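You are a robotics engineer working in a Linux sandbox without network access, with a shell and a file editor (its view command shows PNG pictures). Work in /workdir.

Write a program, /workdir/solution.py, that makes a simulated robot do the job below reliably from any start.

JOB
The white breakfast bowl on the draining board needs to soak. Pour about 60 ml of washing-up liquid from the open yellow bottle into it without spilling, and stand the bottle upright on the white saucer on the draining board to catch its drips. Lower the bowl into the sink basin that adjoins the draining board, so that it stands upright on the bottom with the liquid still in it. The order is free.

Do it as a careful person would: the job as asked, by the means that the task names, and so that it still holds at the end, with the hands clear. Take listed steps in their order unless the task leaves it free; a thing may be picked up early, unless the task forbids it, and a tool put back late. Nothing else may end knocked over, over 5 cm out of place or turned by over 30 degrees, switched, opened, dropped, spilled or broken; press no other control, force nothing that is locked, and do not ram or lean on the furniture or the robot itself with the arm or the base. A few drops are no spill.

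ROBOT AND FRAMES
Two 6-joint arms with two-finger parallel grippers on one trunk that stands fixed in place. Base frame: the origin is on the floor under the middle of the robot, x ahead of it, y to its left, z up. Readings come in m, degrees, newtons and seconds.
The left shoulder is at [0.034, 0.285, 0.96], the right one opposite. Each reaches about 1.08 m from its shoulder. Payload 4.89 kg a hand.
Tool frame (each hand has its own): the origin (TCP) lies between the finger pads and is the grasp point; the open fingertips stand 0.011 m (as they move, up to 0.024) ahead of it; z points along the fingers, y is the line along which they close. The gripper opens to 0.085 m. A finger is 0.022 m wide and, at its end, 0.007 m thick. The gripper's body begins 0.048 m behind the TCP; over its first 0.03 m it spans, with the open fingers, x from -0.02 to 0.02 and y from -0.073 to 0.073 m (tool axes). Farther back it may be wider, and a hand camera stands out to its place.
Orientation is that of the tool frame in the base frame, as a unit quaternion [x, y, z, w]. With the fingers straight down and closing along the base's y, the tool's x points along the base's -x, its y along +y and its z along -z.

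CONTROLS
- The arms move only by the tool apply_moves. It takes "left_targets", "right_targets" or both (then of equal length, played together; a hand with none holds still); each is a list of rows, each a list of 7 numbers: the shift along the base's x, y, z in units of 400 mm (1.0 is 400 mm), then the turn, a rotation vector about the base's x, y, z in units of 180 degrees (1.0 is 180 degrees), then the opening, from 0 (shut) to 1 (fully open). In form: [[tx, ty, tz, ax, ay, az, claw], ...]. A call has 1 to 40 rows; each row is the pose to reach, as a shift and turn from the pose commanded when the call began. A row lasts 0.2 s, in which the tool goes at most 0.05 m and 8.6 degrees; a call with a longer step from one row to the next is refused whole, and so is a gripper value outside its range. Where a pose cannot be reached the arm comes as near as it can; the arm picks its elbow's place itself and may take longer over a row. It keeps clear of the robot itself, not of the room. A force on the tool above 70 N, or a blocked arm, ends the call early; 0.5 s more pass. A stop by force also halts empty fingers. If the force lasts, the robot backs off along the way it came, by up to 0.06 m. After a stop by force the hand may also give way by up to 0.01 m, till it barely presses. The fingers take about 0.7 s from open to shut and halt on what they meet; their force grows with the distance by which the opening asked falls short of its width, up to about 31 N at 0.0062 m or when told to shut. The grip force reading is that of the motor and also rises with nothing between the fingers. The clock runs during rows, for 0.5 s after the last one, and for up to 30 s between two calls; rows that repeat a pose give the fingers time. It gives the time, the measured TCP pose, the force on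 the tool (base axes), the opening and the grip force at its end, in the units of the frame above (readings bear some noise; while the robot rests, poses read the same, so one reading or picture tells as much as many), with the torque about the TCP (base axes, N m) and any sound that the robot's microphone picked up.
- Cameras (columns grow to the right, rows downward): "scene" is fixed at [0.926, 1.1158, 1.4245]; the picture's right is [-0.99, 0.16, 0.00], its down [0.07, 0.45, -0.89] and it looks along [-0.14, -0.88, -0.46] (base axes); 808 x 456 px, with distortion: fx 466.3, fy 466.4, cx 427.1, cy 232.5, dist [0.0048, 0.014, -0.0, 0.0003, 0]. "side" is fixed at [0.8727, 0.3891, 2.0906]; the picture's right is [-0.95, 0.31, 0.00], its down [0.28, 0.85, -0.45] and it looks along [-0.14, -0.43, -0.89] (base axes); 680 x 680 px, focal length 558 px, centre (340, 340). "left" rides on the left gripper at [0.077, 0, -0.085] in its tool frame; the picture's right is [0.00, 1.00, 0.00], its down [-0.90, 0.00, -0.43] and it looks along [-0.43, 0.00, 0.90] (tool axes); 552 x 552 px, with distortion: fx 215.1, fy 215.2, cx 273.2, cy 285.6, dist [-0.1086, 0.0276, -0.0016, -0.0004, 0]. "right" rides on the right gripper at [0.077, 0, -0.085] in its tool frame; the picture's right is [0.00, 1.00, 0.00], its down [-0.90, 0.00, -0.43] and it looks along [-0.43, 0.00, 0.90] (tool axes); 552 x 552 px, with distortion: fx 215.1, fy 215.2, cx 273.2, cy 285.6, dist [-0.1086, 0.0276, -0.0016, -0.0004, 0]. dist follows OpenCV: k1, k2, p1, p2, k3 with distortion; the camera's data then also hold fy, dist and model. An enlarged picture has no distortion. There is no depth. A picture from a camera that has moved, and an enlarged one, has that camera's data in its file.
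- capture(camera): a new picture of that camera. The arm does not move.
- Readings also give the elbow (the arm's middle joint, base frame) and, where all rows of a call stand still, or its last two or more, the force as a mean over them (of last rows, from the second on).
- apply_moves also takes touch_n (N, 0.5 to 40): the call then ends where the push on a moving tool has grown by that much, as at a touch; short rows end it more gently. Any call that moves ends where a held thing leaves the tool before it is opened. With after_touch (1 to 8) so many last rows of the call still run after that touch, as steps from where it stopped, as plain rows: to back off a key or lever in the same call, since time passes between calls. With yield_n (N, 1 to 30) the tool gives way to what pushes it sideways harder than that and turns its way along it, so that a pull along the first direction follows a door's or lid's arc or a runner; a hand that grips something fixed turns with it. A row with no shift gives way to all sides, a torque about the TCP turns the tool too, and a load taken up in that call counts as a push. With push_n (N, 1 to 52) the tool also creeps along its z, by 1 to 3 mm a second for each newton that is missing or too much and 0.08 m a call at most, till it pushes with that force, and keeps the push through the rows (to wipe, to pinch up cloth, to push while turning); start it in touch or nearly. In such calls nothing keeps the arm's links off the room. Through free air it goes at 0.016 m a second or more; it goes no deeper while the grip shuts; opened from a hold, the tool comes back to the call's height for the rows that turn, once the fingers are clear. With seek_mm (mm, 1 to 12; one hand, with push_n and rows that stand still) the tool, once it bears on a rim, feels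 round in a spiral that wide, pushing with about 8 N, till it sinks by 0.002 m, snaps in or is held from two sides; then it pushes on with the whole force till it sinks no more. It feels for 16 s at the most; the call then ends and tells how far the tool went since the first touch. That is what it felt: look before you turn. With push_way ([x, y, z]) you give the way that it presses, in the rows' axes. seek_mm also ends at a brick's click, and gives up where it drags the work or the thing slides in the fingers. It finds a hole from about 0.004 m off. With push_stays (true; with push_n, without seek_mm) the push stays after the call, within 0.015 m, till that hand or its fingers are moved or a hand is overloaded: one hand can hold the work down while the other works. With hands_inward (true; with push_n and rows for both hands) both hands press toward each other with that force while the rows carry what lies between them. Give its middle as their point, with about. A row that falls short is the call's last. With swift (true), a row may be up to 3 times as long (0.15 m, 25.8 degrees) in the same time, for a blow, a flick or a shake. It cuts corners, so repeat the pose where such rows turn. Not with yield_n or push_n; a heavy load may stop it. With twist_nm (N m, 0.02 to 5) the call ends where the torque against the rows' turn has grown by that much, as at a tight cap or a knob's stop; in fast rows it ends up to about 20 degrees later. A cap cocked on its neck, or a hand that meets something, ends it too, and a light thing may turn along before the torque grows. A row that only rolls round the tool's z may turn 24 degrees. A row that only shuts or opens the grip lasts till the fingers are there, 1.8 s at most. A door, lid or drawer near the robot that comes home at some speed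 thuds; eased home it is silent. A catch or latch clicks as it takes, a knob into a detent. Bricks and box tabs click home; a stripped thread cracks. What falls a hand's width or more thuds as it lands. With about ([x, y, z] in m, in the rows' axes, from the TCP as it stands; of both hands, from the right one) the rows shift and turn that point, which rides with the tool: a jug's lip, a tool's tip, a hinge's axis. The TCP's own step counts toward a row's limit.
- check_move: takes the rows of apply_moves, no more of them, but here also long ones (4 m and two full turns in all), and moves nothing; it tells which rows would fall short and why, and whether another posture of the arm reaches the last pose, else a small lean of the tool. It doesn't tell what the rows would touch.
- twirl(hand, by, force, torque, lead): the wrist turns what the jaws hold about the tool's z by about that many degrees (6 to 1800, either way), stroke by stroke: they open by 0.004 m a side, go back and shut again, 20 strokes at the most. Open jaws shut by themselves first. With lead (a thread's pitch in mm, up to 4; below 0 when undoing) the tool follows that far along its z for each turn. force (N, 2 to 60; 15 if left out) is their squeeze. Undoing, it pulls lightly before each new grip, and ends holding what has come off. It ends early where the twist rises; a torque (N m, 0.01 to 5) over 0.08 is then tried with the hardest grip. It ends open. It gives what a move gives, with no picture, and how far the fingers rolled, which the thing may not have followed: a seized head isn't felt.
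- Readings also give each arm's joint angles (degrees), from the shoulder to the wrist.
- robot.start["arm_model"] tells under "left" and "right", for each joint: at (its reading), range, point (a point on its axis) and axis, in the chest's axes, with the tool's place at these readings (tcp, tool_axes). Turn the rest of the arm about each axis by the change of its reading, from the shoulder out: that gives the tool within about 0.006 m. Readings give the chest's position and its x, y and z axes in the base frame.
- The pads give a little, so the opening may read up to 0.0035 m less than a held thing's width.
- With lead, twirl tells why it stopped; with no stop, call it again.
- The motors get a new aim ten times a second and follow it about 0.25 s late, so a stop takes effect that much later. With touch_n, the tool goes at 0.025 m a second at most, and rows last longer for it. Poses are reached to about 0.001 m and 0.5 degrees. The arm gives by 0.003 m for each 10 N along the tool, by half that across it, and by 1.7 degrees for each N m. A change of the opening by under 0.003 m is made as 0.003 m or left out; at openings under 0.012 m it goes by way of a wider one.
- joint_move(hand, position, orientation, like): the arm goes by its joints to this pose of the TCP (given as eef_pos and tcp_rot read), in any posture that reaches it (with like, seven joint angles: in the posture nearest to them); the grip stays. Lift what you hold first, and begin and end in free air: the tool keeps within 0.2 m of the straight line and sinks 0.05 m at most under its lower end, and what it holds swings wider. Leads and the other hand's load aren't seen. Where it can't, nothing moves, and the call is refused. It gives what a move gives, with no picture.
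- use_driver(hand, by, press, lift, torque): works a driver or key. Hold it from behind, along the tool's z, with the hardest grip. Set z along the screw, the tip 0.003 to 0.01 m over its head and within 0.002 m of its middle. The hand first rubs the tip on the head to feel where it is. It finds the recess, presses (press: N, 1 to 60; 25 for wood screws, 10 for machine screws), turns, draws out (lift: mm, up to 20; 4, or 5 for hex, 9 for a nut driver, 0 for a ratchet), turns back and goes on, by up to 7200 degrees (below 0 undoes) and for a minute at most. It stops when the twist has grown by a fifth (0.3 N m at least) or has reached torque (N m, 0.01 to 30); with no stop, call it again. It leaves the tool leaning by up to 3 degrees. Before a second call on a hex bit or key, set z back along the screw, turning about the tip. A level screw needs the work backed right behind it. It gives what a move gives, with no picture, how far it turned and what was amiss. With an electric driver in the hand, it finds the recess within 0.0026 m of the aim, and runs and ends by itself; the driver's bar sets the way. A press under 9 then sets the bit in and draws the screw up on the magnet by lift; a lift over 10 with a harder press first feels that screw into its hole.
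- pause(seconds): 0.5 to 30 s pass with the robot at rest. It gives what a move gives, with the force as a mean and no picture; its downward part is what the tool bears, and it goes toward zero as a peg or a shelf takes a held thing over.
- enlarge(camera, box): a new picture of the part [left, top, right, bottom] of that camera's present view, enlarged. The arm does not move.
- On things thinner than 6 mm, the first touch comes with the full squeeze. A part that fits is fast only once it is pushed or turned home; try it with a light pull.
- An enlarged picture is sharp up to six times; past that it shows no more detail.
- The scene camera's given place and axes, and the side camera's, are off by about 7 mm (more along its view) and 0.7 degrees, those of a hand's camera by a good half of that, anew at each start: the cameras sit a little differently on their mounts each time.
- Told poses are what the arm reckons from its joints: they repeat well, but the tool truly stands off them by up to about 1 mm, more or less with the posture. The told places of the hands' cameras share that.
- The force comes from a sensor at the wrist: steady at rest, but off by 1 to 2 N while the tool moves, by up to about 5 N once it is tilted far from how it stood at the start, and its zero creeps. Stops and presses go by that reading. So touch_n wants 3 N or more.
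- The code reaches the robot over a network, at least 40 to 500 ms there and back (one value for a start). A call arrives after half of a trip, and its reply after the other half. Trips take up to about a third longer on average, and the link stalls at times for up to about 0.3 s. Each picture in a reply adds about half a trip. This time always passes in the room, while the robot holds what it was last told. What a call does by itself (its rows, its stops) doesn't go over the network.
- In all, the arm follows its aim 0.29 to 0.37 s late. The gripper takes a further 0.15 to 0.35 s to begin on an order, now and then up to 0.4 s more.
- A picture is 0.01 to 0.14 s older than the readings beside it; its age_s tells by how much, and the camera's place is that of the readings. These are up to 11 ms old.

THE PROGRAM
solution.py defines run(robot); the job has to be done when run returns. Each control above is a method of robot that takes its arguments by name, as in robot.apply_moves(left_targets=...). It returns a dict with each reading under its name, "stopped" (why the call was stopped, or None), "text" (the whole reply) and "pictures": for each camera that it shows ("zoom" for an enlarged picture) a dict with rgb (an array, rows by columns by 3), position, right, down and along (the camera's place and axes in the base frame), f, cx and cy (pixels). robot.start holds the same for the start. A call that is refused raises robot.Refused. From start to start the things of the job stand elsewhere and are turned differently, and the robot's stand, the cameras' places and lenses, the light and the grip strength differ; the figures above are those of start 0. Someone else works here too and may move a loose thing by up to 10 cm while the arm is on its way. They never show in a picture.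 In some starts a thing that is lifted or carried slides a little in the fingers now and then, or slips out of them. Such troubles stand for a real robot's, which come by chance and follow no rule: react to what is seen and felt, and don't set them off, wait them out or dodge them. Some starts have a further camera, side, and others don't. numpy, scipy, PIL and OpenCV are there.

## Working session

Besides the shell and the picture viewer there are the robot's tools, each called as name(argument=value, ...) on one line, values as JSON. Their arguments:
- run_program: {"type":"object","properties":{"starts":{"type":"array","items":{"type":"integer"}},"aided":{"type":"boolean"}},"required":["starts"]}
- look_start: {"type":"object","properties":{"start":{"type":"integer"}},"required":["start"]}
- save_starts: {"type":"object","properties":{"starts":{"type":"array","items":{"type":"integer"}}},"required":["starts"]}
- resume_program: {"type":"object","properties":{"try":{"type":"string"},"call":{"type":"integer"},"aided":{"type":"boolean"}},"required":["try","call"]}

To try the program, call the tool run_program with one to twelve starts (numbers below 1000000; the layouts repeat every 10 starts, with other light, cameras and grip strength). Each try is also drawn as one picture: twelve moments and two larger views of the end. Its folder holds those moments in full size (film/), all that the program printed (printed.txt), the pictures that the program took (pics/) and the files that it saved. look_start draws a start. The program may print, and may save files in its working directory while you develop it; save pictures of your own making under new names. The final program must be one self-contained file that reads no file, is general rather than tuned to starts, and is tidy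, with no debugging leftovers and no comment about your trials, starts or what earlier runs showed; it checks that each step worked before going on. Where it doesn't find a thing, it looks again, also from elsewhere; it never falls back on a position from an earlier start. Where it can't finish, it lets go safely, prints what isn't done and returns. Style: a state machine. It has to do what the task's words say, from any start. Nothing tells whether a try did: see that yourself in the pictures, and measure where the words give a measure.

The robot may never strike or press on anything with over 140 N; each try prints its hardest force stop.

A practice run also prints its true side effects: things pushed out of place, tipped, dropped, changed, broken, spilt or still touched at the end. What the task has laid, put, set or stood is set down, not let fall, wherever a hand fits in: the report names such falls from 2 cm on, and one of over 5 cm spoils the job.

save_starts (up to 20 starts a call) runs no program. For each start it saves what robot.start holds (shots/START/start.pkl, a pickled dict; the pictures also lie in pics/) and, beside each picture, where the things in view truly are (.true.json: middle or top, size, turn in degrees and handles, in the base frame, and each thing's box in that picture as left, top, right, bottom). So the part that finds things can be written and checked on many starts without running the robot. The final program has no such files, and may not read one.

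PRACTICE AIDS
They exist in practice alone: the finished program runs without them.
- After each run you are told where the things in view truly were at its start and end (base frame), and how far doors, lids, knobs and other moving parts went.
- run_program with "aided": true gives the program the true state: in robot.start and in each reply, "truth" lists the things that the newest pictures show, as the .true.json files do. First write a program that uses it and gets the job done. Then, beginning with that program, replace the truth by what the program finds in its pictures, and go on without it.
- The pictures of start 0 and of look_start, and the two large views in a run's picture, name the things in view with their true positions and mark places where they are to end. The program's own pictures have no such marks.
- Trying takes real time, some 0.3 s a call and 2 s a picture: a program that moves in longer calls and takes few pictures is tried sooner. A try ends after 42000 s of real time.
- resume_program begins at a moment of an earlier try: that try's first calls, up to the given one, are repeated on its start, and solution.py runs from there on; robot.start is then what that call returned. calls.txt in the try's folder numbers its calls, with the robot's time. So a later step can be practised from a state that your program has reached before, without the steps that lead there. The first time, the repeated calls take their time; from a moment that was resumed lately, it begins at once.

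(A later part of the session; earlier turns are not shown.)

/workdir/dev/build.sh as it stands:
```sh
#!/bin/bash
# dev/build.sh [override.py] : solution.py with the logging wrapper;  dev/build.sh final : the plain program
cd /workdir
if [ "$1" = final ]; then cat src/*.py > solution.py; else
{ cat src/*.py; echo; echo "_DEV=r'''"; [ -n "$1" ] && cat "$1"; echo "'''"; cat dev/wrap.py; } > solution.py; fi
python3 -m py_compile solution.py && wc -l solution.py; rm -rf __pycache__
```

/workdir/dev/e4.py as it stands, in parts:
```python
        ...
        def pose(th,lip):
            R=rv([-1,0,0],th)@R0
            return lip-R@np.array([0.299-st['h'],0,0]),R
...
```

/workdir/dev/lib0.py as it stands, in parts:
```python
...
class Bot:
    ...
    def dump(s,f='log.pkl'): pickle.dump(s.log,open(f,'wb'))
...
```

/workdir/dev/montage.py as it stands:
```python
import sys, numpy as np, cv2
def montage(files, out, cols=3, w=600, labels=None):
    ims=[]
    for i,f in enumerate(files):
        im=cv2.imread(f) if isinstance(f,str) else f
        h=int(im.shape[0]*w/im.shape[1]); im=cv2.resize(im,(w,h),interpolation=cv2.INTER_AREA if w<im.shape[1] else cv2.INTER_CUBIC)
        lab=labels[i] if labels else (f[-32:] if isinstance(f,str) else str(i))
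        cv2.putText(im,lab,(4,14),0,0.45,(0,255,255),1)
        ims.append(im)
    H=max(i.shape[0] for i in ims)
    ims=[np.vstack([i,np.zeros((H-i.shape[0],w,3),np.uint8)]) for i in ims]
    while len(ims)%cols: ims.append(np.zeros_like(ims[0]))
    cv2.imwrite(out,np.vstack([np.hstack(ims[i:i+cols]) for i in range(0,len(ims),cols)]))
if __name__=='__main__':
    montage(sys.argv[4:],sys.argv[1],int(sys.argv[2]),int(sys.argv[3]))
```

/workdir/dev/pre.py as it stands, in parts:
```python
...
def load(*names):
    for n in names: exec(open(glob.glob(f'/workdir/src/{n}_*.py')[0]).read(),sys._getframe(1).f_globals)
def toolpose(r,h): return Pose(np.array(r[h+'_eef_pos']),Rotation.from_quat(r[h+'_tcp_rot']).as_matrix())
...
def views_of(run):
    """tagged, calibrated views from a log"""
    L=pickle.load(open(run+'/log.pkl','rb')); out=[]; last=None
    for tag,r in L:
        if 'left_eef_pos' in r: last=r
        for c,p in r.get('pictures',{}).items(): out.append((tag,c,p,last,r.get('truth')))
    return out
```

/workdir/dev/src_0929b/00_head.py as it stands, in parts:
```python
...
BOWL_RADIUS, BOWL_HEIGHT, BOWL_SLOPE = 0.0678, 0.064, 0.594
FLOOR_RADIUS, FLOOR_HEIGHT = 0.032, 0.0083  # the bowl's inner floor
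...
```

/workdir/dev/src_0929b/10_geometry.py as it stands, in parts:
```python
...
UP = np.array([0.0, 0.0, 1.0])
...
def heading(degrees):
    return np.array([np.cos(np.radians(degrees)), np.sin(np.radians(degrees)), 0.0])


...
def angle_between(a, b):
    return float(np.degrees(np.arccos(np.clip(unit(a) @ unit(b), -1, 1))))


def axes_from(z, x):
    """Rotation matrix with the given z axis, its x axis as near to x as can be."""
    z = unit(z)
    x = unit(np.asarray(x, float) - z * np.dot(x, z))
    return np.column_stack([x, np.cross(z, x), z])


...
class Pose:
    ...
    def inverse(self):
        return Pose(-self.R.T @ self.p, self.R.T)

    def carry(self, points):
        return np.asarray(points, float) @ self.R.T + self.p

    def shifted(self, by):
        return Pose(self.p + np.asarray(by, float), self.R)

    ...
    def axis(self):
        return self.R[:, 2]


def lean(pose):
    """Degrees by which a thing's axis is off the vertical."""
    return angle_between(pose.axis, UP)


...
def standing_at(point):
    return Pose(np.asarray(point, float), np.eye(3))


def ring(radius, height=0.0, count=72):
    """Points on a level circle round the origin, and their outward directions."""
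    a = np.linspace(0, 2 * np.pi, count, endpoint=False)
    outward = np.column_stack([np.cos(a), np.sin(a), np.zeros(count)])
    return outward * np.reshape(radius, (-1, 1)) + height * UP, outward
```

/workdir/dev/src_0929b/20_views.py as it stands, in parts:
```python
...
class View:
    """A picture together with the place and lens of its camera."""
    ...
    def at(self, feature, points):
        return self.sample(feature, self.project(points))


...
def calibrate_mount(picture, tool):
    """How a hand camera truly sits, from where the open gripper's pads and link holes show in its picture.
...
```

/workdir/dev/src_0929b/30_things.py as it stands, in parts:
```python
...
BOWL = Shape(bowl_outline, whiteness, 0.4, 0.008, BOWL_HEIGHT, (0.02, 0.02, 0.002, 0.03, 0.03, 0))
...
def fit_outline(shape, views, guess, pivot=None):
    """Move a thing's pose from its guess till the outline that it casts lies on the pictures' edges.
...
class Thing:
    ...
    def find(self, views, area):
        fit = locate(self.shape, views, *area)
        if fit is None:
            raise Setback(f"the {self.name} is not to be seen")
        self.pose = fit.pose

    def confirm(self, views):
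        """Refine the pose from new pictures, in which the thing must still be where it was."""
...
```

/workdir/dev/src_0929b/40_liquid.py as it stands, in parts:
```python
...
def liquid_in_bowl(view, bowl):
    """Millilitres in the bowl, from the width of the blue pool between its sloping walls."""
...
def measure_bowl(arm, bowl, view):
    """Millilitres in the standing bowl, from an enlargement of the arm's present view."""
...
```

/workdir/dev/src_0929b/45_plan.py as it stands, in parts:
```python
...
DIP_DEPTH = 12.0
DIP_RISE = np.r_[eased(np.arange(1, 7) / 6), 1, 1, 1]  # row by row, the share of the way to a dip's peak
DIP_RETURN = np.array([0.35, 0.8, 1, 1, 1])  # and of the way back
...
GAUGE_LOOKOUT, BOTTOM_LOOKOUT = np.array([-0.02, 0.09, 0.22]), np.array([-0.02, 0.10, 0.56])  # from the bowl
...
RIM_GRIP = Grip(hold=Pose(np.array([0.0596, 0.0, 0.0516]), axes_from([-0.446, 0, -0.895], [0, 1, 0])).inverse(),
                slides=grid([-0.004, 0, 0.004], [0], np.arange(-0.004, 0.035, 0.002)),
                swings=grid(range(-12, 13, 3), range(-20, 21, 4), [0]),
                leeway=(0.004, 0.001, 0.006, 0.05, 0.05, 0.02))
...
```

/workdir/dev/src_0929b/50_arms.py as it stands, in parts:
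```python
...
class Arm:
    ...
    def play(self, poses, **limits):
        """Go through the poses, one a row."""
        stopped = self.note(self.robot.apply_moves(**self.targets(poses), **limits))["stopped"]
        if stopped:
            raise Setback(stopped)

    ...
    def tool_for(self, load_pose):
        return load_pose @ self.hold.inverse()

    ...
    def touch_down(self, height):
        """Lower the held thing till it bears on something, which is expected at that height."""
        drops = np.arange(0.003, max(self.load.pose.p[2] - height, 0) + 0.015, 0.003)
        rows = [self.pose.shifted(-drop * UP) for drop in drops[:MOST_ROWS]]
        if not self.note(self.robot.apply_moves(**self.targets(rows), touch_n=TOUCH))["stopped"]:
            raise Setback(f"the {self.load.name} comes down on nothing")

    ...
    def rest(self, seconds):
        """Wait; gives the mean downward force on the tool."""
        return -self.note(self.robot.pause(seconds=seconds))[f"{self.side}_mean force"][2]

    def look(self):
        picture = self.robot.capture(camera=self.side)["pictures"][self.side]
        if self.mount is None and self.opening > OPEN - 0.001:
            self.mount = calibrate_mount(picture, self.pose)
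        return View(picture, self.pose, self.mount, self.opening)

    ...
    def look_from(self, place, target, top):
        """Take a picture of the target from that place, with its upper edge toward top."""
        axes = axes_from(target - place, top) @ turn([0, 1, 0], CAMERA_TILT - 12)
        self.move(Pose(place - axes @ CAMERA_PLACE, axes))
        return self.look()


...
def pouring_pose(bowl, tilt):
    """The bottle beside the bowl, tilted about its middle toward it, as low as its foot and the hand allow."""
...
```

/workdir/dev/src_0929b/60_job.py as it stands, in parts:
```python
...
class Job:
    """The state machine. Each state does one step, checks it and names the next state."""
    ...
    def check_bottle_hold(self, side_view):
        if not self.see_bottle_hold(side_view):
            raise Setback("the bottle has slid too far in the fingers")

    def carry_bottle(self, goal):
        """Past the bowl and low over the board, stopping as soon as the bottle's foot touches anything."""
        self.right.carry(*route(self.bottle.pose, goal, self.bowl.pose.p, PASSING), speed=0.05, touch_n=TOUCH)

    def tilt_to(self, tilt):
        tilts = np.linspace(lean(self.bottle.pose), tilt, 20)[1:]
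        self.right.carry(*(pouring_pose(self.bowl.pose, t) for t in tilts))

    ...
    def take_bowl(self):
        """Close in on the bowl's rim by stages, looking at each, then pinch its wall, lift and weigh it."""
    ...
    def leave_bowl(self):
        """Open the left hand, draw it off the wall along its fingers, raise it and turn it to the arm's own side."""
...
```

View /workdir/runs/018_start99/film.png

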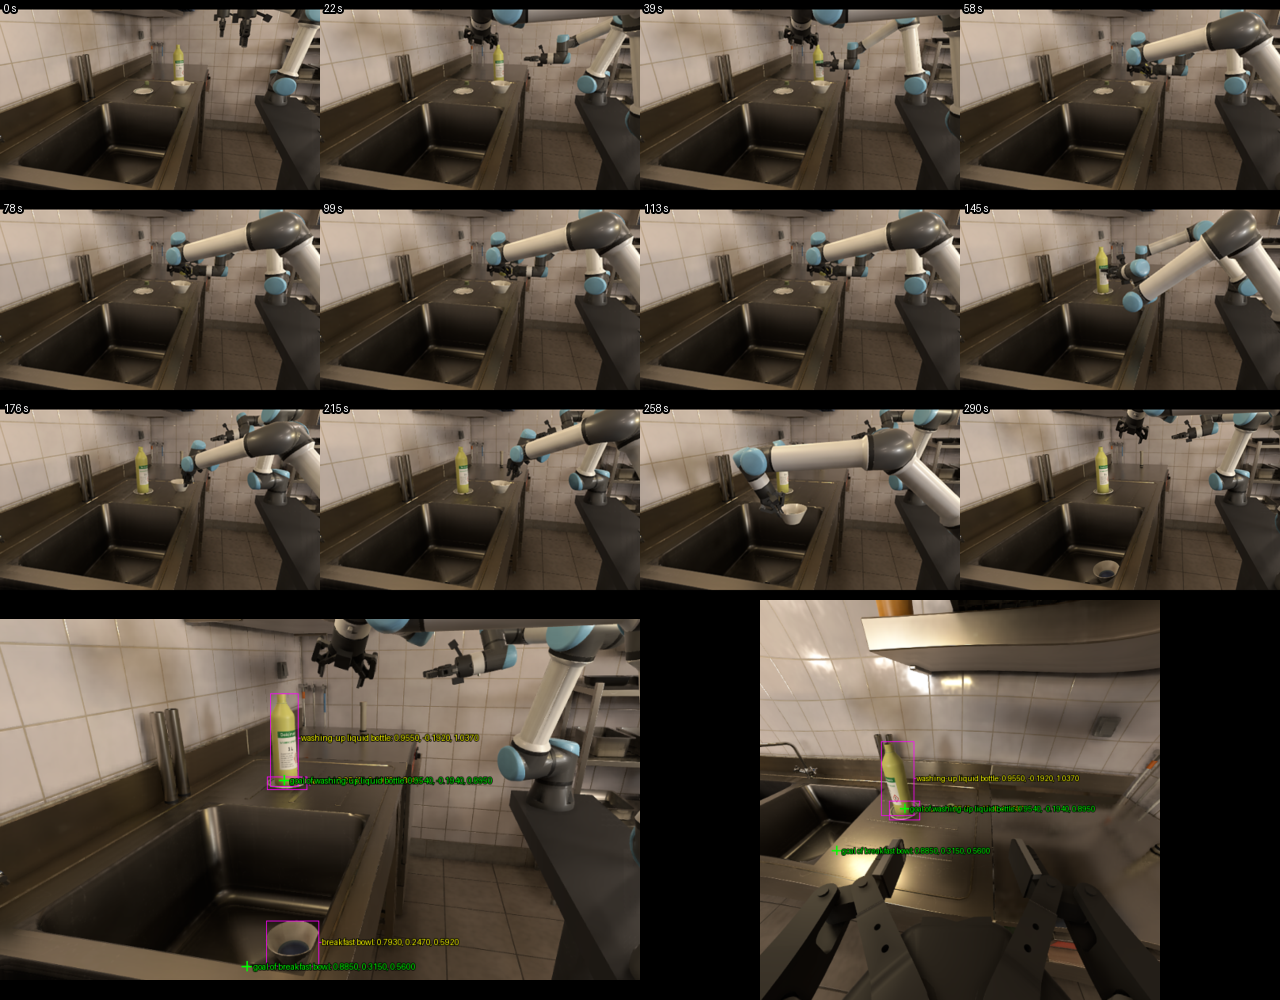

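```bash
cd /workdir; python3 - <<'E'
exec(open('dev/pre.py').read())
L=pickle.load(open('runs/018_start99/log.pkl','rb'))
for i,(st,n,kw,r,dt) in list(enumerate(L))[109:124]+list(enumerate(L))[138:146]:
    t=[t for t in r.get('truth') or [] if t['name']=='breakfast bowl']
    print(i,st,n,r.get('left_eef_pos'),r.get('left_mean force'),r.get('left_opening'),t and (t[0]['centre'],t[0]['tilt']))
print()
for run in sorted(glob.glob('runs/018_*')):
    L=pickle.load(open(f'{run}/log.pkl','rb')); P=[-r['left_mean force'][2] for st,n,kw,r,dt in L if n=='pause' and st=='take_bowl']
    print(run,np.round(np.diff(P)[::2],2),end='; ')
E
grep -h -B4 "not where it was" runs/018_start94/dev.txt | cut -c1-170;  grep -h -A6 "stopped in" runs/018_start96/dev.txt | cut -c1-170; grep -h -B4 -A3 "slid too" runs/018_start97/dev.txt | cut -c1-170
```

```text
109 take_bowl capture None None None ([0.706, -0.264, 0.913], 2)
110 take_bowl apply_moves [0.6646, -0.22, 0.9294] [1.51, 0.95, 0.05] 0.0388 ([0.706, -0.264, 0.913], 2)
111 take_bowl pause [0.6646, -0.22, 0.9295] [1.44, 0.93, 0.0] 0.0388 ([0.706, -0.264, 0.913], 2)
112 take_bowl apply_moves [0.6648, -0.2202, 0.9305] [2.2, 0.4, 1.14] 0.003 ([0.705, -0.263, 0.914], 3)
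113 take_bowl apply_moves [0.6676, -0.2201, 0.953] [0.89, 0.78, -0.5] 0.003 ([0.709, -0.265, 0.925], 1)
114 take_bowl pause [0.6676, -0.2201, 0.9529] [0.84, 0.96, -0.59] 0.003 ([0.709, -0.265, 0.925], 1)
115 recover apply_moves [0.6676, -0.2201, 0.9529] [0.86, 0.96, -0.56] 0.003 ([0.709, -0.265, 0.925], 1)
116 recover apply_moves [0.6675, -0.2203, 0.9529] [0.88, 0.99, -2.89] 0.003 ([0.709, -0.266, 0.925], 1)
117 recover apply_moves [0.6674, -0.2201, 0.9717] [1.07, 0.51, -3.36] 0.003 ([0.709, -0.266, 0.945], 0)
118 recover apply_moves [0.6675, -0.2202, 0.9717] [1.12, 0.55, -3.63] 0.003 ([0.709, -0.266, 0.944], 0)
119 recover apply_moves [0.6678, -0.2199, 0.9449] None 0.003 ([0.71, -0.267, 0.914], 1)
120 recover apply_moves [0.6678, -0.2199, 0.945] [1.66, 0.55, -0.41] 0.038 ([0.71, -0.267, 0.913], 3)
121 recover apply_moves [0.6558, -0.2073, 0.9804] [1.58, 0.01, -0.38] 0.038 ([0.71, -0.267, 0.913], 3)
122 recover apply_moves [0.6533, -0.2067, 0.9954] [1.78, 0.66, -0.54] 0.038 ([0.71, -0.267, 0.913], 3)
123 recover apply_moves [0.6533, -0.2068, 0.9956] [1.09, 0.33, -0.31] 0.0851 ([0.71, -0.267, 0.913], 3)
138 take_bowl apply_moves [0.6672, -0.2232, 0.9298] [1.25, 0.43, 0.51] 0.0384 ([0.71, -0.267, 0.913], 3)
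139 take_bowl pause [0.6672, -0.2231, 0.9299] [1.21, 0.35, 0.55] 0.0384 ([0.71, -0.267, 0.913], 3)
140 take_bowl apply_moves [0.6674, -0.2231, 0.9305] [1.82, 0.08, 1.58] 0.003 ([0.708, -0.265, 0.914], 3)
141 take_bowl apply_moves [0.6706, -0.2227, 0.9529] [1.68, 0.38, -3.09] 0.003 ([0.71, -0.265, 0.933], 1)
142 take_bowl pause [0.6706, -0.2226, 0.9529] [1.83, 0.42, -3.18] 0.003 ([0.71, -0.265, 0.933], 1)
143 take_bowl capture None None None ([0.71, -0.265, 0.933], 1)
144 carry_bowl apply_moves [0.6893, 0.0331, 0.9533] [1.32, 0.15, -3.5] 0.003 ([0.729, -0.01, 0.933], 1)
145 carry_bowl apply_moves [0.7092, 0.2889, 0.9536] [0.7, -0.51, -3.14] 0.003 ([0.749, 0.246, 0.934], 1)

runs/018_start90 [3.48]; runs/018_start91 [2.99]; runs/018_start92 [3.46]; runs/018_start93 [3.72]; runs/018_start94 [3.6]; runs/018_start95 [3.74]; runs/018_start96 [3.88]; runs/018_start97 [3.87]; runs/018_start98 [4.04]; runs/018_start99 [0.59 3.73]; == aim_bottle call 30 t 41.5 real 84 amount 0.0 
    confirm bowl err [-0.1  1.2  1.2] tilt 1.9/0 sup 1.00 vis 1.00
    hold err [-1.9 -0.2  1. ] tilt 0.8/1 sup 0.79 vis 1.00 hold [-0.1547  0.     -0.0004] [ 0.9989 -0.      0.0468] open 0.0748
    confirm bowl FAILED sup 0.12 vis 1.00 err [-36.8  34.6   0. ] tilt 1.5/0 old err [-42.1  24.2   1.2] tilt 1.9/0
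aim_bottle: the bowl is not where it was
aim_bottle: stopped in row 9 (right hand): the force on the tool changed by as much as was asked; the commanded pose now lies on the row's line, as far along as the tool 
== recover call 32 t 52.9 real 111 amount 0.0 
== secure_bottle call 32 t 52.9 real 111 amount 0.0 
    hold err [1.7 0.2 2. ] tilt 0.4/0 sup 0.65 vis 1.00 hold [-0.1601 -0.      0.0089] [1.     0.     0.0051] open 0.0724
== survey call 36 t 57.4 real 126 amount 0.0 
    find saucer err [-2.7  0.3  4.4] tilt 3.9/0 
    find bowl err [-0.3 -1.   3.6] tilt 3.7/0 
    confirm bowl err [-1.6  3.3  2.6] tilt 2.9/2 sup 1.00 vis 1.00
    hold err [-3.3  0.4  0.2] tilt 0.3/1 sup 0.82 vis 1.00 hold [-0.1557 -0.      0.0019] [0.9995 0.     0.0325] open 0.0753
    confirm bowl err [-1.4  1.  -0.5] tilt 1.7/2 sup 1.00 vis 1.00
    hold err [0.2 1.8 0.4] tilt 74.6/73 sup 0.79 vis 0.66 hold [-0.1561 -0.      0.0083] [0.9992 0.     0.0397] open 0.0745
aim_bottle: the bottle has slid too far in the fingers
== recover call 39 t 56.3 real 134 amount 0.0 
== secure_bottle call 39 t 56.3 real 134 amount 0.0 
    hold err [2.9 3.4 0.9] tilt 74.6/73 sup 0.68 vis 1.00 hold [-0.1545  0.      0.0111] [0.9992 0.     0.0395] open 0.0745
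```

```bash
cd /workdir; cat > dev/t_gauge2.py <<'E'
exec(open('dev/pre.py').read())
load('00','10','20','30','40','45','50')
rows=[]
for run in sorted(glob.glob('runs/%s_*'%sys.argv[1])):
    L=pickle.load(open(f'{run}/log.pkl','rb')); last=None; M={}; out=[]; ims=[]
    for i,(st,n,kw,r,dt) in enumerate(L):
        if 'left_eef_pos' in r: last=r
        if n=='capture' and kw['camera']=='left':
            tool=toolpose(last,'left')
            if not M: M[0]=calibrate_mount(r['pictures']['left'],tool)
            wide=View(r['pictures']['left'],tool,M[0],last['left_opening'])
        if n=='enlarge':
            v=View(r['pictures']['zoom'],tool,M[0],last['left_opening'])
            c=v.eye.p+v.eye.axis*(v.eye.p[2]-(0.624 if st=='inspect' else 0.945))/-v.eye.axis[2]
            f=fit_outline(BOWL,[v],fit_outline(BOWL,[wide],standing_at(c-0.064*UP)).pose)
            ml=liquid_in_bowl(v,f.pose); out.append('%.1f%s'%(ml,'i' if st=='inspect' else ''))
            if ml>3:
                im=cv2.resize(v.rgb[...,::-1].astype(np.uint8),(230,230),interpolation=cv2.INTER_AREA); cv2.putText(im,out[-1],(2,14),0,0.5,(0,0,255),1); ims.append(im)
    print(run,*out)
    if run[-2:] in sys.argv[2:]: rows.append(np.hstack((ims+[0*ims[0]]*8)[:8]))
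if rows: cv2.imwrite('view/g4.png',np.vstack(rows))
E
python3 dev/t_gauge2.py 018 90 91 95 98 99
```

```text
runs/018_start90 0.0 0.0 0.0 0.0 0.0 0.0 0.0 0.2 0.0 0.0iTraceback (most recent call last):
  File "/workdir/dev/t_gauge2.py", line 20, in <module>
    if run[-2:] in sys.argv[2:]: rows.append(np.hstack((ims+[0*ims[0]]*8)[:8]))
                                                               ~~~^^^
IndexError: list index out of range
```

View /workdir/view/g4.png

```text
The path /workdir/view/g4.png does not exist. Please provide a valid path.
```

```bash
cd /workdir; python3 - <<'E'
s=open('dev/t_gauge2.py').read()
s=s.replace("c=v.eye.p+v.eye.axis*(v.eye.p[2]-(0.624 if st=='inspect' else 0.945))/-v.eye.axis[2]","d=v.eye.R@np.r_[(np.array(v.rgb.shape[1::-1])/2-v.centre)/v.focal,1]; c=v.eye.p+d*(v.eye.p[2]-(0.624 if st=='inspect' else 0.945))/-d[2]")
open('dev/t_gauge2.py','w').write(s)
E
python3 dev/t_gauge2.py 018 90 91 95 98 99
```

```text
runs/018_start90 0.0 0.0 0.1 2.1 8.4 21.3 32.6 56.2 58.7 59.1i
runs/018_start91 0.0 0.6 5.8 16.2 26.0 37.1 61.6 62.4i
runs/018_start92 0.0 0.0 0.0 0.5 5.2 17.4 30.0 52.9 57.7 58.0i
runs/018_start93 0.0 0.0 0.0 4.4 12.9 24.3 38.8 58.1 58.7i
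runs/018_start94 0.0 0.0 1.2 5.1 15.0 26.3 42.7 61.4 62.0i
runs/018_start95 0.0 0.0 0.1 6.5 13.0 25.9 37.6 61.0 62.1i
runs/018_start96 0.0 0.0 0.0 0.5 5.8 13.6 26.0 42.3 60.5 61.7i
runs/018_start97 0.0 0.0 0.2 8.4 13.0 25.2 40.4 58.0 58.3i
runs/018_start98 0.0 0.0 0.3 4.9 15.3 24.1 39.6 56.3 60.5 60.8i
runs/018_start99 0.0 0.0 0.5 3.9 13.3 34.3 45.2 52.1 58.6 59.5i
```

View /workdir/view/g4.png

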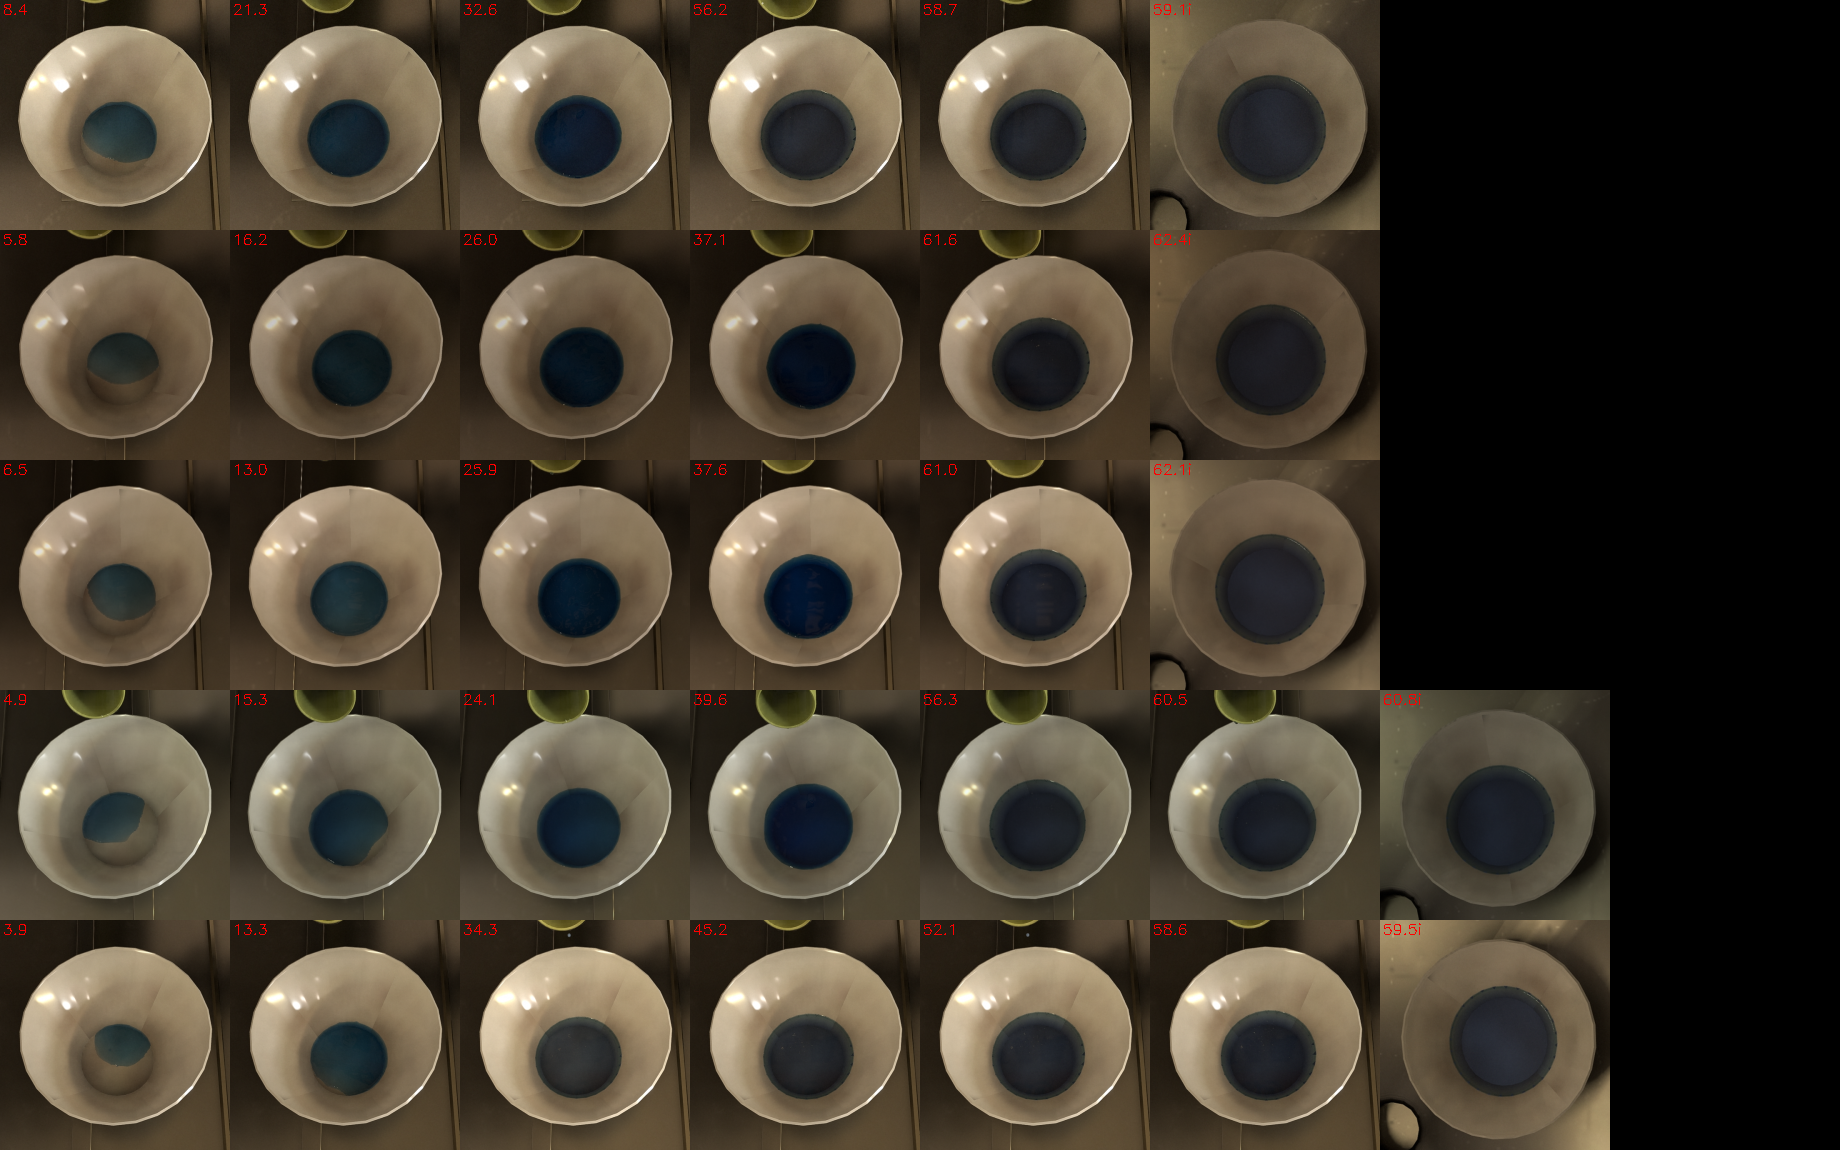

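```bash
cd /workdir; cat > dev/t_gauge3.py <<'E'
exec(open('dev/pre.py').read())
load('00','10','20','30','40','45','50')
R={}
for run in sorted(sum([glob.glob('runs/%s_*'%a) for a in sys.argv[1:]],[])):
    L=pickle.load(open(f'{run}/log.pkl','rb')); last=None; M={}; out=[]; peak=0; P=[]
    for i,(st,n,kw,r,dt) in enumerate(L):
        if n=='apply_moves' and st=='pour' and 'right_targets' in kw:
            t=toolpose(last,'right'); T=np.array(kw['right_targets']); peak=max(angle_between(Rotation.from_rotvec(q[3:6]*np.pi).as_matrix()@t.R[:,0],UP) for q in T)
        if 'left_eef_pos' in r: last=r
        if n=='capture' and kw['camera']=='left':
            tool=toolpose(last,'left')
            if not M: M[0]=calibrate_mount(r['pictures']['left'],tool)
            wide=View(r['pictures']['left'],tool,M[0],last['left_opening'])
        if n=='enlarge':
            v=View(r['pictures']['zoom'],tool,M[0],last['left_opening'])
            d=v.eye.R@np.r_[(np.array(v.rgb.shape[1::-1])/2-v.centre)/v.focal,1]; c=v.eye.p+d*(v.eye.p[2]-(0.624 if st=='inspect' else 0.945))/-d[2]
            bowl=fit_outline(BOWL,[v],fit_outline(BOWL,[wide],standing_at(c-0.064*UP)).pose).pose
            ml=liquid_in_bowl(v,bowl)
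            floor = bowl.carry(FLOOR_HEIGHT * UP)
            dry = np.median(v.at(blueness, bowl.carry(ring(BOWL_RADIUS - 0.007, BOWL_HEIGHT - 0.007)[0])))
            disc = np.concatenate([ring(FLOOR_RADIUS * np.sqrt(share), 0.0, 24)[0] for share in np.arange(0.03, 0.8, 0.06)])
            b=v.at(blueness,floor+disc)-dry
            g=lambda rgb: np.log(rgb[...,1]/rgb[...,0]); gr=np.median(v.at(g,floor+disc))-np.median(v.at(g, bowl.carry(ring(BOWL_RADIUS - 0.007, BOWL_HEIGHT - 0.007)[0])))
            out.append((st,peak,ml,np.mean(b>0.2),np.median(b),gr,last['time_s']))
    R[run]=out
    print(run[5:],' | '.join('%.1f %.1f b%.2f g%.2f'%(o[1],o[2],o[4],o[5]) for o in out if o[2]>1))
pickle.dump(R,open('dev/doses_%s.pkl'%'_'.join(sys.argv[1:]),'wb'))
E
python3 dev/t_gauge3.py 013 018
```

```text
013_start41 89.2 2.3 b-0.09 g-0.04 | 89.2 2.3 b-0.09 g-0.04 | 90.7 13.0 b0.72 g0.44 | 90.7 13.0 b0.73 g0.44 | 91.8 33.5 b1.13 g0.52 | 91.8 33.6 b1.13 g0.52 | 92.0 55.4 b0.46 g0.14 | 92.0 55.3 b0.46 g0.14 | 91.3 62.1 b0.50 g0.14 | 91.3 62.0 b0.49 g0.14 | 92.5 78.3 b0.55 g0.15 | 92.5 77.8 b0.56 g0.15 | 93.0 100.0 b1.14 g0.09 | 93.0 96.3 b0.60 g0.14 | 92.7 111.8 b1.10 g0.05 | 92.7 108.0 b0.62 g0.13 | 92.7 109.0 b0.60 g0.13
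013_start42 91.4 3.0 b-0.10 g-0.04 | 91.4 3.0 b-0.10 g-0.04 | 93.7 21.9 b1.04 g0.58 | 93.7 21.9 b1.05 g0.58 | 94.6 55.7 b0.47 g0.14 | 94.6 55.9 b0.47 g0.15 | 92.2 60.8 b1.24 g0.42 | 92.2 57.8 b0.48 g0.14 | 94.6 77.2 b1.20 g0.26 | 94.6 74.1 b0.54 g0.15 | 95.2 95.6 b1.20 g0.16 | 95.2 95.6 b1.18 g0.14 | 94.4 104.9 b1.15 g0.11 | 94.4 101.3 b0.62 g0.15 | 94.3 113.1 b1.11 g0.08 | 94.3 113.1 b1.12 g0.08 | 94.3 109.6 b0.64 g0.15
013_start43 89.7 3.3 b-0.08 g-0.04 | 89.7 3.3 b-0.08 g-0.04 | 92.5 29.3 b1.07 g0.54 | 92.5 29.3 b1.07 g0.53 | 92.2 53.1 b0.44 g0.13 | 92.2 53.1 b0.44 g0.13 | 90.5 68.5 b1.17 g0.29 | 90.5 65.3 b0.49 g0.13 | 92.3 81.2 b1.15 g0.19 | 92.3 78.0 b0.53 g0.13 | 93.1 98.4 b1.12 g0.09 | 93.1 94.8 b0.59 g0.13 | 92.6 117.3 b1.06 g0.03 | 92.6 113.2 b0.61 g0.12 | 92.6 113.9 b0.61 g0.12
013_start44 89.7 1.2 b-0.08 g-0.05 | 89.7 1.1 b-0.09 g-0.04 | 91.2 10.7 b0.68 g0.41 | 91.2 10.9 b0.67 g0.40 | 92.3 26.7 b1.11 g0.57 | 92.3 26.7 b1.13 g0.58 | 92.9 57.2 b0.49 g0.15 | 92.9 57.1 b0.48 g0.14 | 93.2 72.2 b1.26 g0.30 | 93.2 72.2 b1.24 g0.29 | 93.8 86.0 b1.22 g0.18 | 93.8 82.7 b0.59 g0.15 | 94.3 102.5 b1.17 g0.09 | 94.3 102.7 b1.19 g0.10 | 94.3 98.7 b0.59 g0.13
013_start45 90.9 8.4 b0.48 g0.30 | 90.9 8.4 b0.48 g0.30 | 92.9 24.2 b1.13 g0.61 | 92.9 24.1 b1.14 g0.62 | 93.8 52.2 b0.47 g0.14 | 93.8 52.2 b0.48 g0.14 | 92.3 65.1 b0.54 g0.14 | 92.3 65.0 b0.54 g0.14 | 93.7 84.6 b1.27 g0.17 | 93.7 81.2 b0.60 g0.14 | 93.9 98.7 b1.22 g0.09 | 93.9 94.9 b0.65 g0.13 | 93.8 109.2 b1.21 g0.04 | 93.8 105.3 b0.67 g0.13 | 93.8 105.0 b0.64 g0.13
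013_start46 91.2 5.7 b0.39 g0.24 | 91.2 5.7 b0.40 g0.24 | 93.8 26.6 b1.17 g0.61 | 93.8 26.6 b1.19 g0.63 | 94.2 55.1 b0.50 g0.15 | 94.2 55.2 b0.49 g0.15 | 91.7 61.3 b1.36 g0.46 | 91.7 58.0 b0.51 g0.15 | 94.6 78.6 b1.31 g0.27 | 94.6 75.4 b0.59 g0.16 | 95.1 96.0 b1.29 g0.15 | 95.1 92.5 b0.65 g0.16 | 94.5 107.9 b1.23 g0.09 | 94.5 104.1 b0.67 g0.15 | 94.5 104.6 b0.62 g0.13
013_start47 87.5 2.6 b-0.08 g-0.03 | 87.5 2.6 b-0.07 g-0.03 | 89.0 15.0 b0.83 g0.48 | 89.0 15.1 b0.83 g0.48 | 90.0 40.7 b1.11 g0.42 | 90.0 40.7 b1.12 g0.42 | 89.6 61.5 b0.52 g0.15 | 89.6 61.5 b0.51 g0.15 | 90.3 78.2 b1.21 g0.23 | 90.3 78.2 b1.21 g0.22 | 90.6 97.0 b1.14 g0.10 | 90.6 93.6 b0.63 g0.15 | 90.6 110.6 b1.13 g0.05 | 90.6 110.7 b1.14 g0.05 | 90.6 107.1 b0.63 g0.13
013_start48 87.6 1.5 b-0.08 g-0.04 | 87.6 1.5 b-0.08 g-0.04 | 89.1 10.7 b0.73 g0.43 | 89.1 10.9 b0.72 g0.42 | 91.1 33.7 b1.14 g0.49 | 91.1 33.8 b1.15 g0.48 | 90.6 55.4 b0.48 g0.14 | 90.6 55.3 b0.48 g0.14 | 89.3 61.0 b1.23 g0.36 | 89.3 60.9 b1.23 g0.37 | 91.4 80.6 b1.19 g0.20 | 91.4 80.6 b1.19 g0.20 | 91.3 96.0 b1.15 g0.11 | 91.3 95.6 b1.16 g0.11 | 91.0 103.8 b1.14 g0.08 | 91.0 103.7 b1.13 g0.08 | 91.0 101.3 b0.59 g0.13
013_start49 91.6 4.3 b0.22 g0.14 | 91.6 4.3 b0.23 g0.14 | 94.4 30.3 b1.10 g0.56 | 94.4 30.3 b1.09 g0.56 | 93.9 42.0 b1.14 g0.41 | 93.9 42.0 b1.11 g0.40 | 94.2 72.2 b0.52 g0.15 | 94.2 72.2 b0.53 g0.15 | 93.6 87.0 b1.16 g0.17 | 93.6 87.1 b1.17 g0.18 | 93.5 90.6 b1.17 g0.16 | 93.5 90.6 b1.16 g0.15 | 94.3 98.5 b1.14 g0.11 | 94.3 98.5 b1.15 g0.11 | 94.3 105.8 b1.12 g0.08 | 94.3 105.8 b1.11 g0.08 | 94.3 101.9 b0.61 g0.14
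018_start90 87.5 2.1 b-0.08 g-0.04 | 88.6 8.4 b0.60 g0.37 | 89.5 21.3 b1.00 g0.56 | 89.9 32.6 b1.11 g0.50 | 90.5 56.2 b0.47 g0.14 | 88.8 58.7 b0.48 g0.15 | 88.8 59.1 b0.54 g0.17
018_start91 88.5 5.8 b0.32 g0.21 | 89.4 16.2 b0.96 g0.60 | 90.0 26.0 b1.40 g0.81 | 90.7 37.1 b1.45 g0.66 | 91.0 61.6 b0.55 g0.16 | 91.0 62.4 b0.56 g0.17
018_start92 91.2 5.2 b0.44 g0.28 | 92.1 17.4 b0.89 g0.51 | 92.7 30.0 b1.05 g0.53 | 93.1 52.9 b0.41 g0.13 | 91.7 57.7 b0.44 g0.13 | 91.7 58.0 b0.55 g0.17
018_start93 90.2 4.4 b0.28 g0.18 | 91.2 12.9 b0.77 g0.46 | 91.9 24.3 b1.08 g0.60 | 92.4 38.8 b1.20 g0.51 | 92.4 58.1 b0.48 g0.14 | 92.4 58.7 b0.56 g0.18
018_start94 89.3 1.2 b-0.09 g-0.04 | 90.5 5.1 b0.34 g0.21 | 91.4 15.0 b0.83 g0.49 | 92.1 26.3 b1.10 g0.56 | 92.6 42.7 b1.13 g0.40 | 92.3 61.4 b0.51 g0.16 | 92.3 62.0 b0.57 g0.17
018_start95 87.9 6.5 b0.43 g0.26 | 88.8 13.0 b0.87 g0.54 | 89.6 25.9 b1.78 g1.12 | 90.1 37.6 b2.14 g1.22 | 90.3 61.0 b0.64 g0.20 | 90.3 62.1 b0.56 g0.17
018_start96 89.7 5.8 b0.35 g0.21 | 90.6 13.6 b0.77 g0.46 | 91.4 26.0 b1.13 g0.58 | 91.9 42.3 b1.15 g0.41 | 91.5 60.5 b0.50 g0.14 | 91.5 61.7 b0.57 g0.17
018_start97 89.0 8.4 b0.43 g0.25 | 89.8 13.0 b0.78 g0.46 | 90.7 25.2 b1.13 g0.61 | 91.2 40.4 b1.21 g0.50 | 91.1 58.0 b0.51 g0.15 | 91.1 58.3 b0.57 g0.18
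018_start98 91.5 4.9 b0.42 g0.25 | 92.5 15.3 b0.84 g0.49 | 93.1 24.1 b1.08 g0.59 | 93.8 39.6 b1.18 g0.49 | 93.7 56.3 b0.51 g0.16 | 92.5 60.5 b0.52 g0.16 | 92.5 60.8 b0.57 g0.18
018_start99 88.1 3.9 b-0.05 g-0.03 | 89.1 13.3 b0.87 g0.54 | 89.7 34.3 b0.35 g0.13 | 89.7 45.2 b0.44 g0.15 | 89.5 52.1 b0.49 g0.15 | 89.3 58.6 b0.53 g0.17 | 89.3 59.5 b0.58 g0.19
```

```bash
cd /workdir; python3 - <<'E'
exec(open('dev/pre.py').read())
for run in sorted(glob.glob('runs/018_*'))[:7]:
    L=pickle.load(open(f'{run}/log.pkl','rb')); P=[(r['time_s'],r['left_mean force'][2],r['right_mean force'][2]) for st,n,kw,r,dt in L if n=='pause' and st=='pour']
    P=np.array(P); print(run[5:],'dt %.1f'%np.diff(P[:,0]).mean(),P[:,1],P[:,2])
E
```

```text
018_start90 dt 7.7 [-0.26 -0.33 -0.42 -0.46 -0.49 -0.39 -0.41 -0.38] [-11.22 -11.22 -11.14 -11.38 -10.57 -10.39 -10.13 -10.64]
018_start91 dt 6.5 [-3.71 -3.73 -3.71 -3.67 -3.7  -3.86] [-5.93 -6.15 -5.88 -5.46 -5.47 -5.04]
018_start92 dt 6.9 [-0.21 -0.22 -0.14 -0.14 -0.03 -0.06  0.41  0.14] [-2.73 -2.43 -2.69 -1.92 -1.81 -1.87 -1.64 -1.87]
018_start93 dt 6.5 [1.04 1.08 1.08 1.06 1.07 1.08 1.09] [-6.29 -5.56 -5.71 -5.28 -5.11 -5.12 -4.7 ]
018_start94 dt 6.4 [0.73 0.75 0.75 0.77 0.88 0.8  0.81] [-6.12 -6.32 -5.59 -5.28 -5.43 -5.05 -4.95]
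018_start95 dt 6.6 [-0.16 -0.18 -0.12 -0.11 -0.11 -0.14 -0.13] [-7.64 -7.48 -7.29 -7.06 -7.28 -6.89 -6.84]
018_start96 dt 7.4 [0.75 0.82 0.8  0.77 0.79 0.78 0.74 0.73] [-7.96 -7.76 -7.32 -7.2  -7.1  -6.96 -6.66 -6.53]
```

```bash
cd /workdir; cat > dev/scale.py <<'E'
def bowl_grip(bowl): return Pose(bowl.p, axes_from(bowl.axis, heading(100))) @ RIM_GRIP.hold.inverse()
def _aim(self):
    self.bowl.confirm([self.left.look()])
    self.carry_bottle(pouring_pose(self.bowl.pose, 0).shifted([0,-0.03,0]))
    self.check_bottle_hold(self.left.look())
    self.take_bowl()
    self.right.carry(pouring_pose(self.bowl.pose, 0))
    self.tilt_to(self.brimming-5)
    def f():
        return self.left.rest(1.0)
    self.left.rest(3.0); total=0; x=7.0; F=[]
    for k in range(6):
        a=f(); start=lean(self.bottle.pose); peak=self.brimming+x+total/43
        tilts = np.r_[start + (peak - start) * DIP_RISE, peak - DIP_DEPTH * DIP_RETURN]
        self.right.play([self.right.tool_for(pouring_pose(self.bowl.pose, tilt)) for tilt in tilts])
        self.left.rest(0.5); b=f(); d=(b-a)/0.00981; total+=d; F+=[a,b]
        if d<15: x+=1
        if total>48: break
    F.append(f()); F.append(f())
    self.tilt_to(0); self.right.carry(self.bottle.pose.shifted([0,-0.03,0]))
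    self.left.touch_down(self.homes[self.left].p[2]); self.leave_bowl()
    middle = self.bowl.pose.carry(BOWL_HEIGHT / 2 * UP); self.bowl.pose=Pose(self.bowl.pose.p+0.002*UP,np.eye(3))
    v=self.left.look_from(middle + GAUGE_LOOKOUT, middle, [0, -1, 0]); self.bowl.find([v],(self.homes[self.left].p,(0.05,0.05)))
    self.amount=measure_bowl(self.left,self.bowl,v)
    print('scale: sum %.1f ends %.1f seen %.1f'%(total,(F[-1]-F[0])/0.00981,self.amount),np.round(np.array(F)-F[0],2).tolist())
    return None
_aim.__name__='aim_bottle'; Job.aim_bottle=_aim
MOST_SETBACKS=0
Job.give_up=lambda s:None
E
dev/build.sh dev/scale.py
```

```text
1223 solution.py
```

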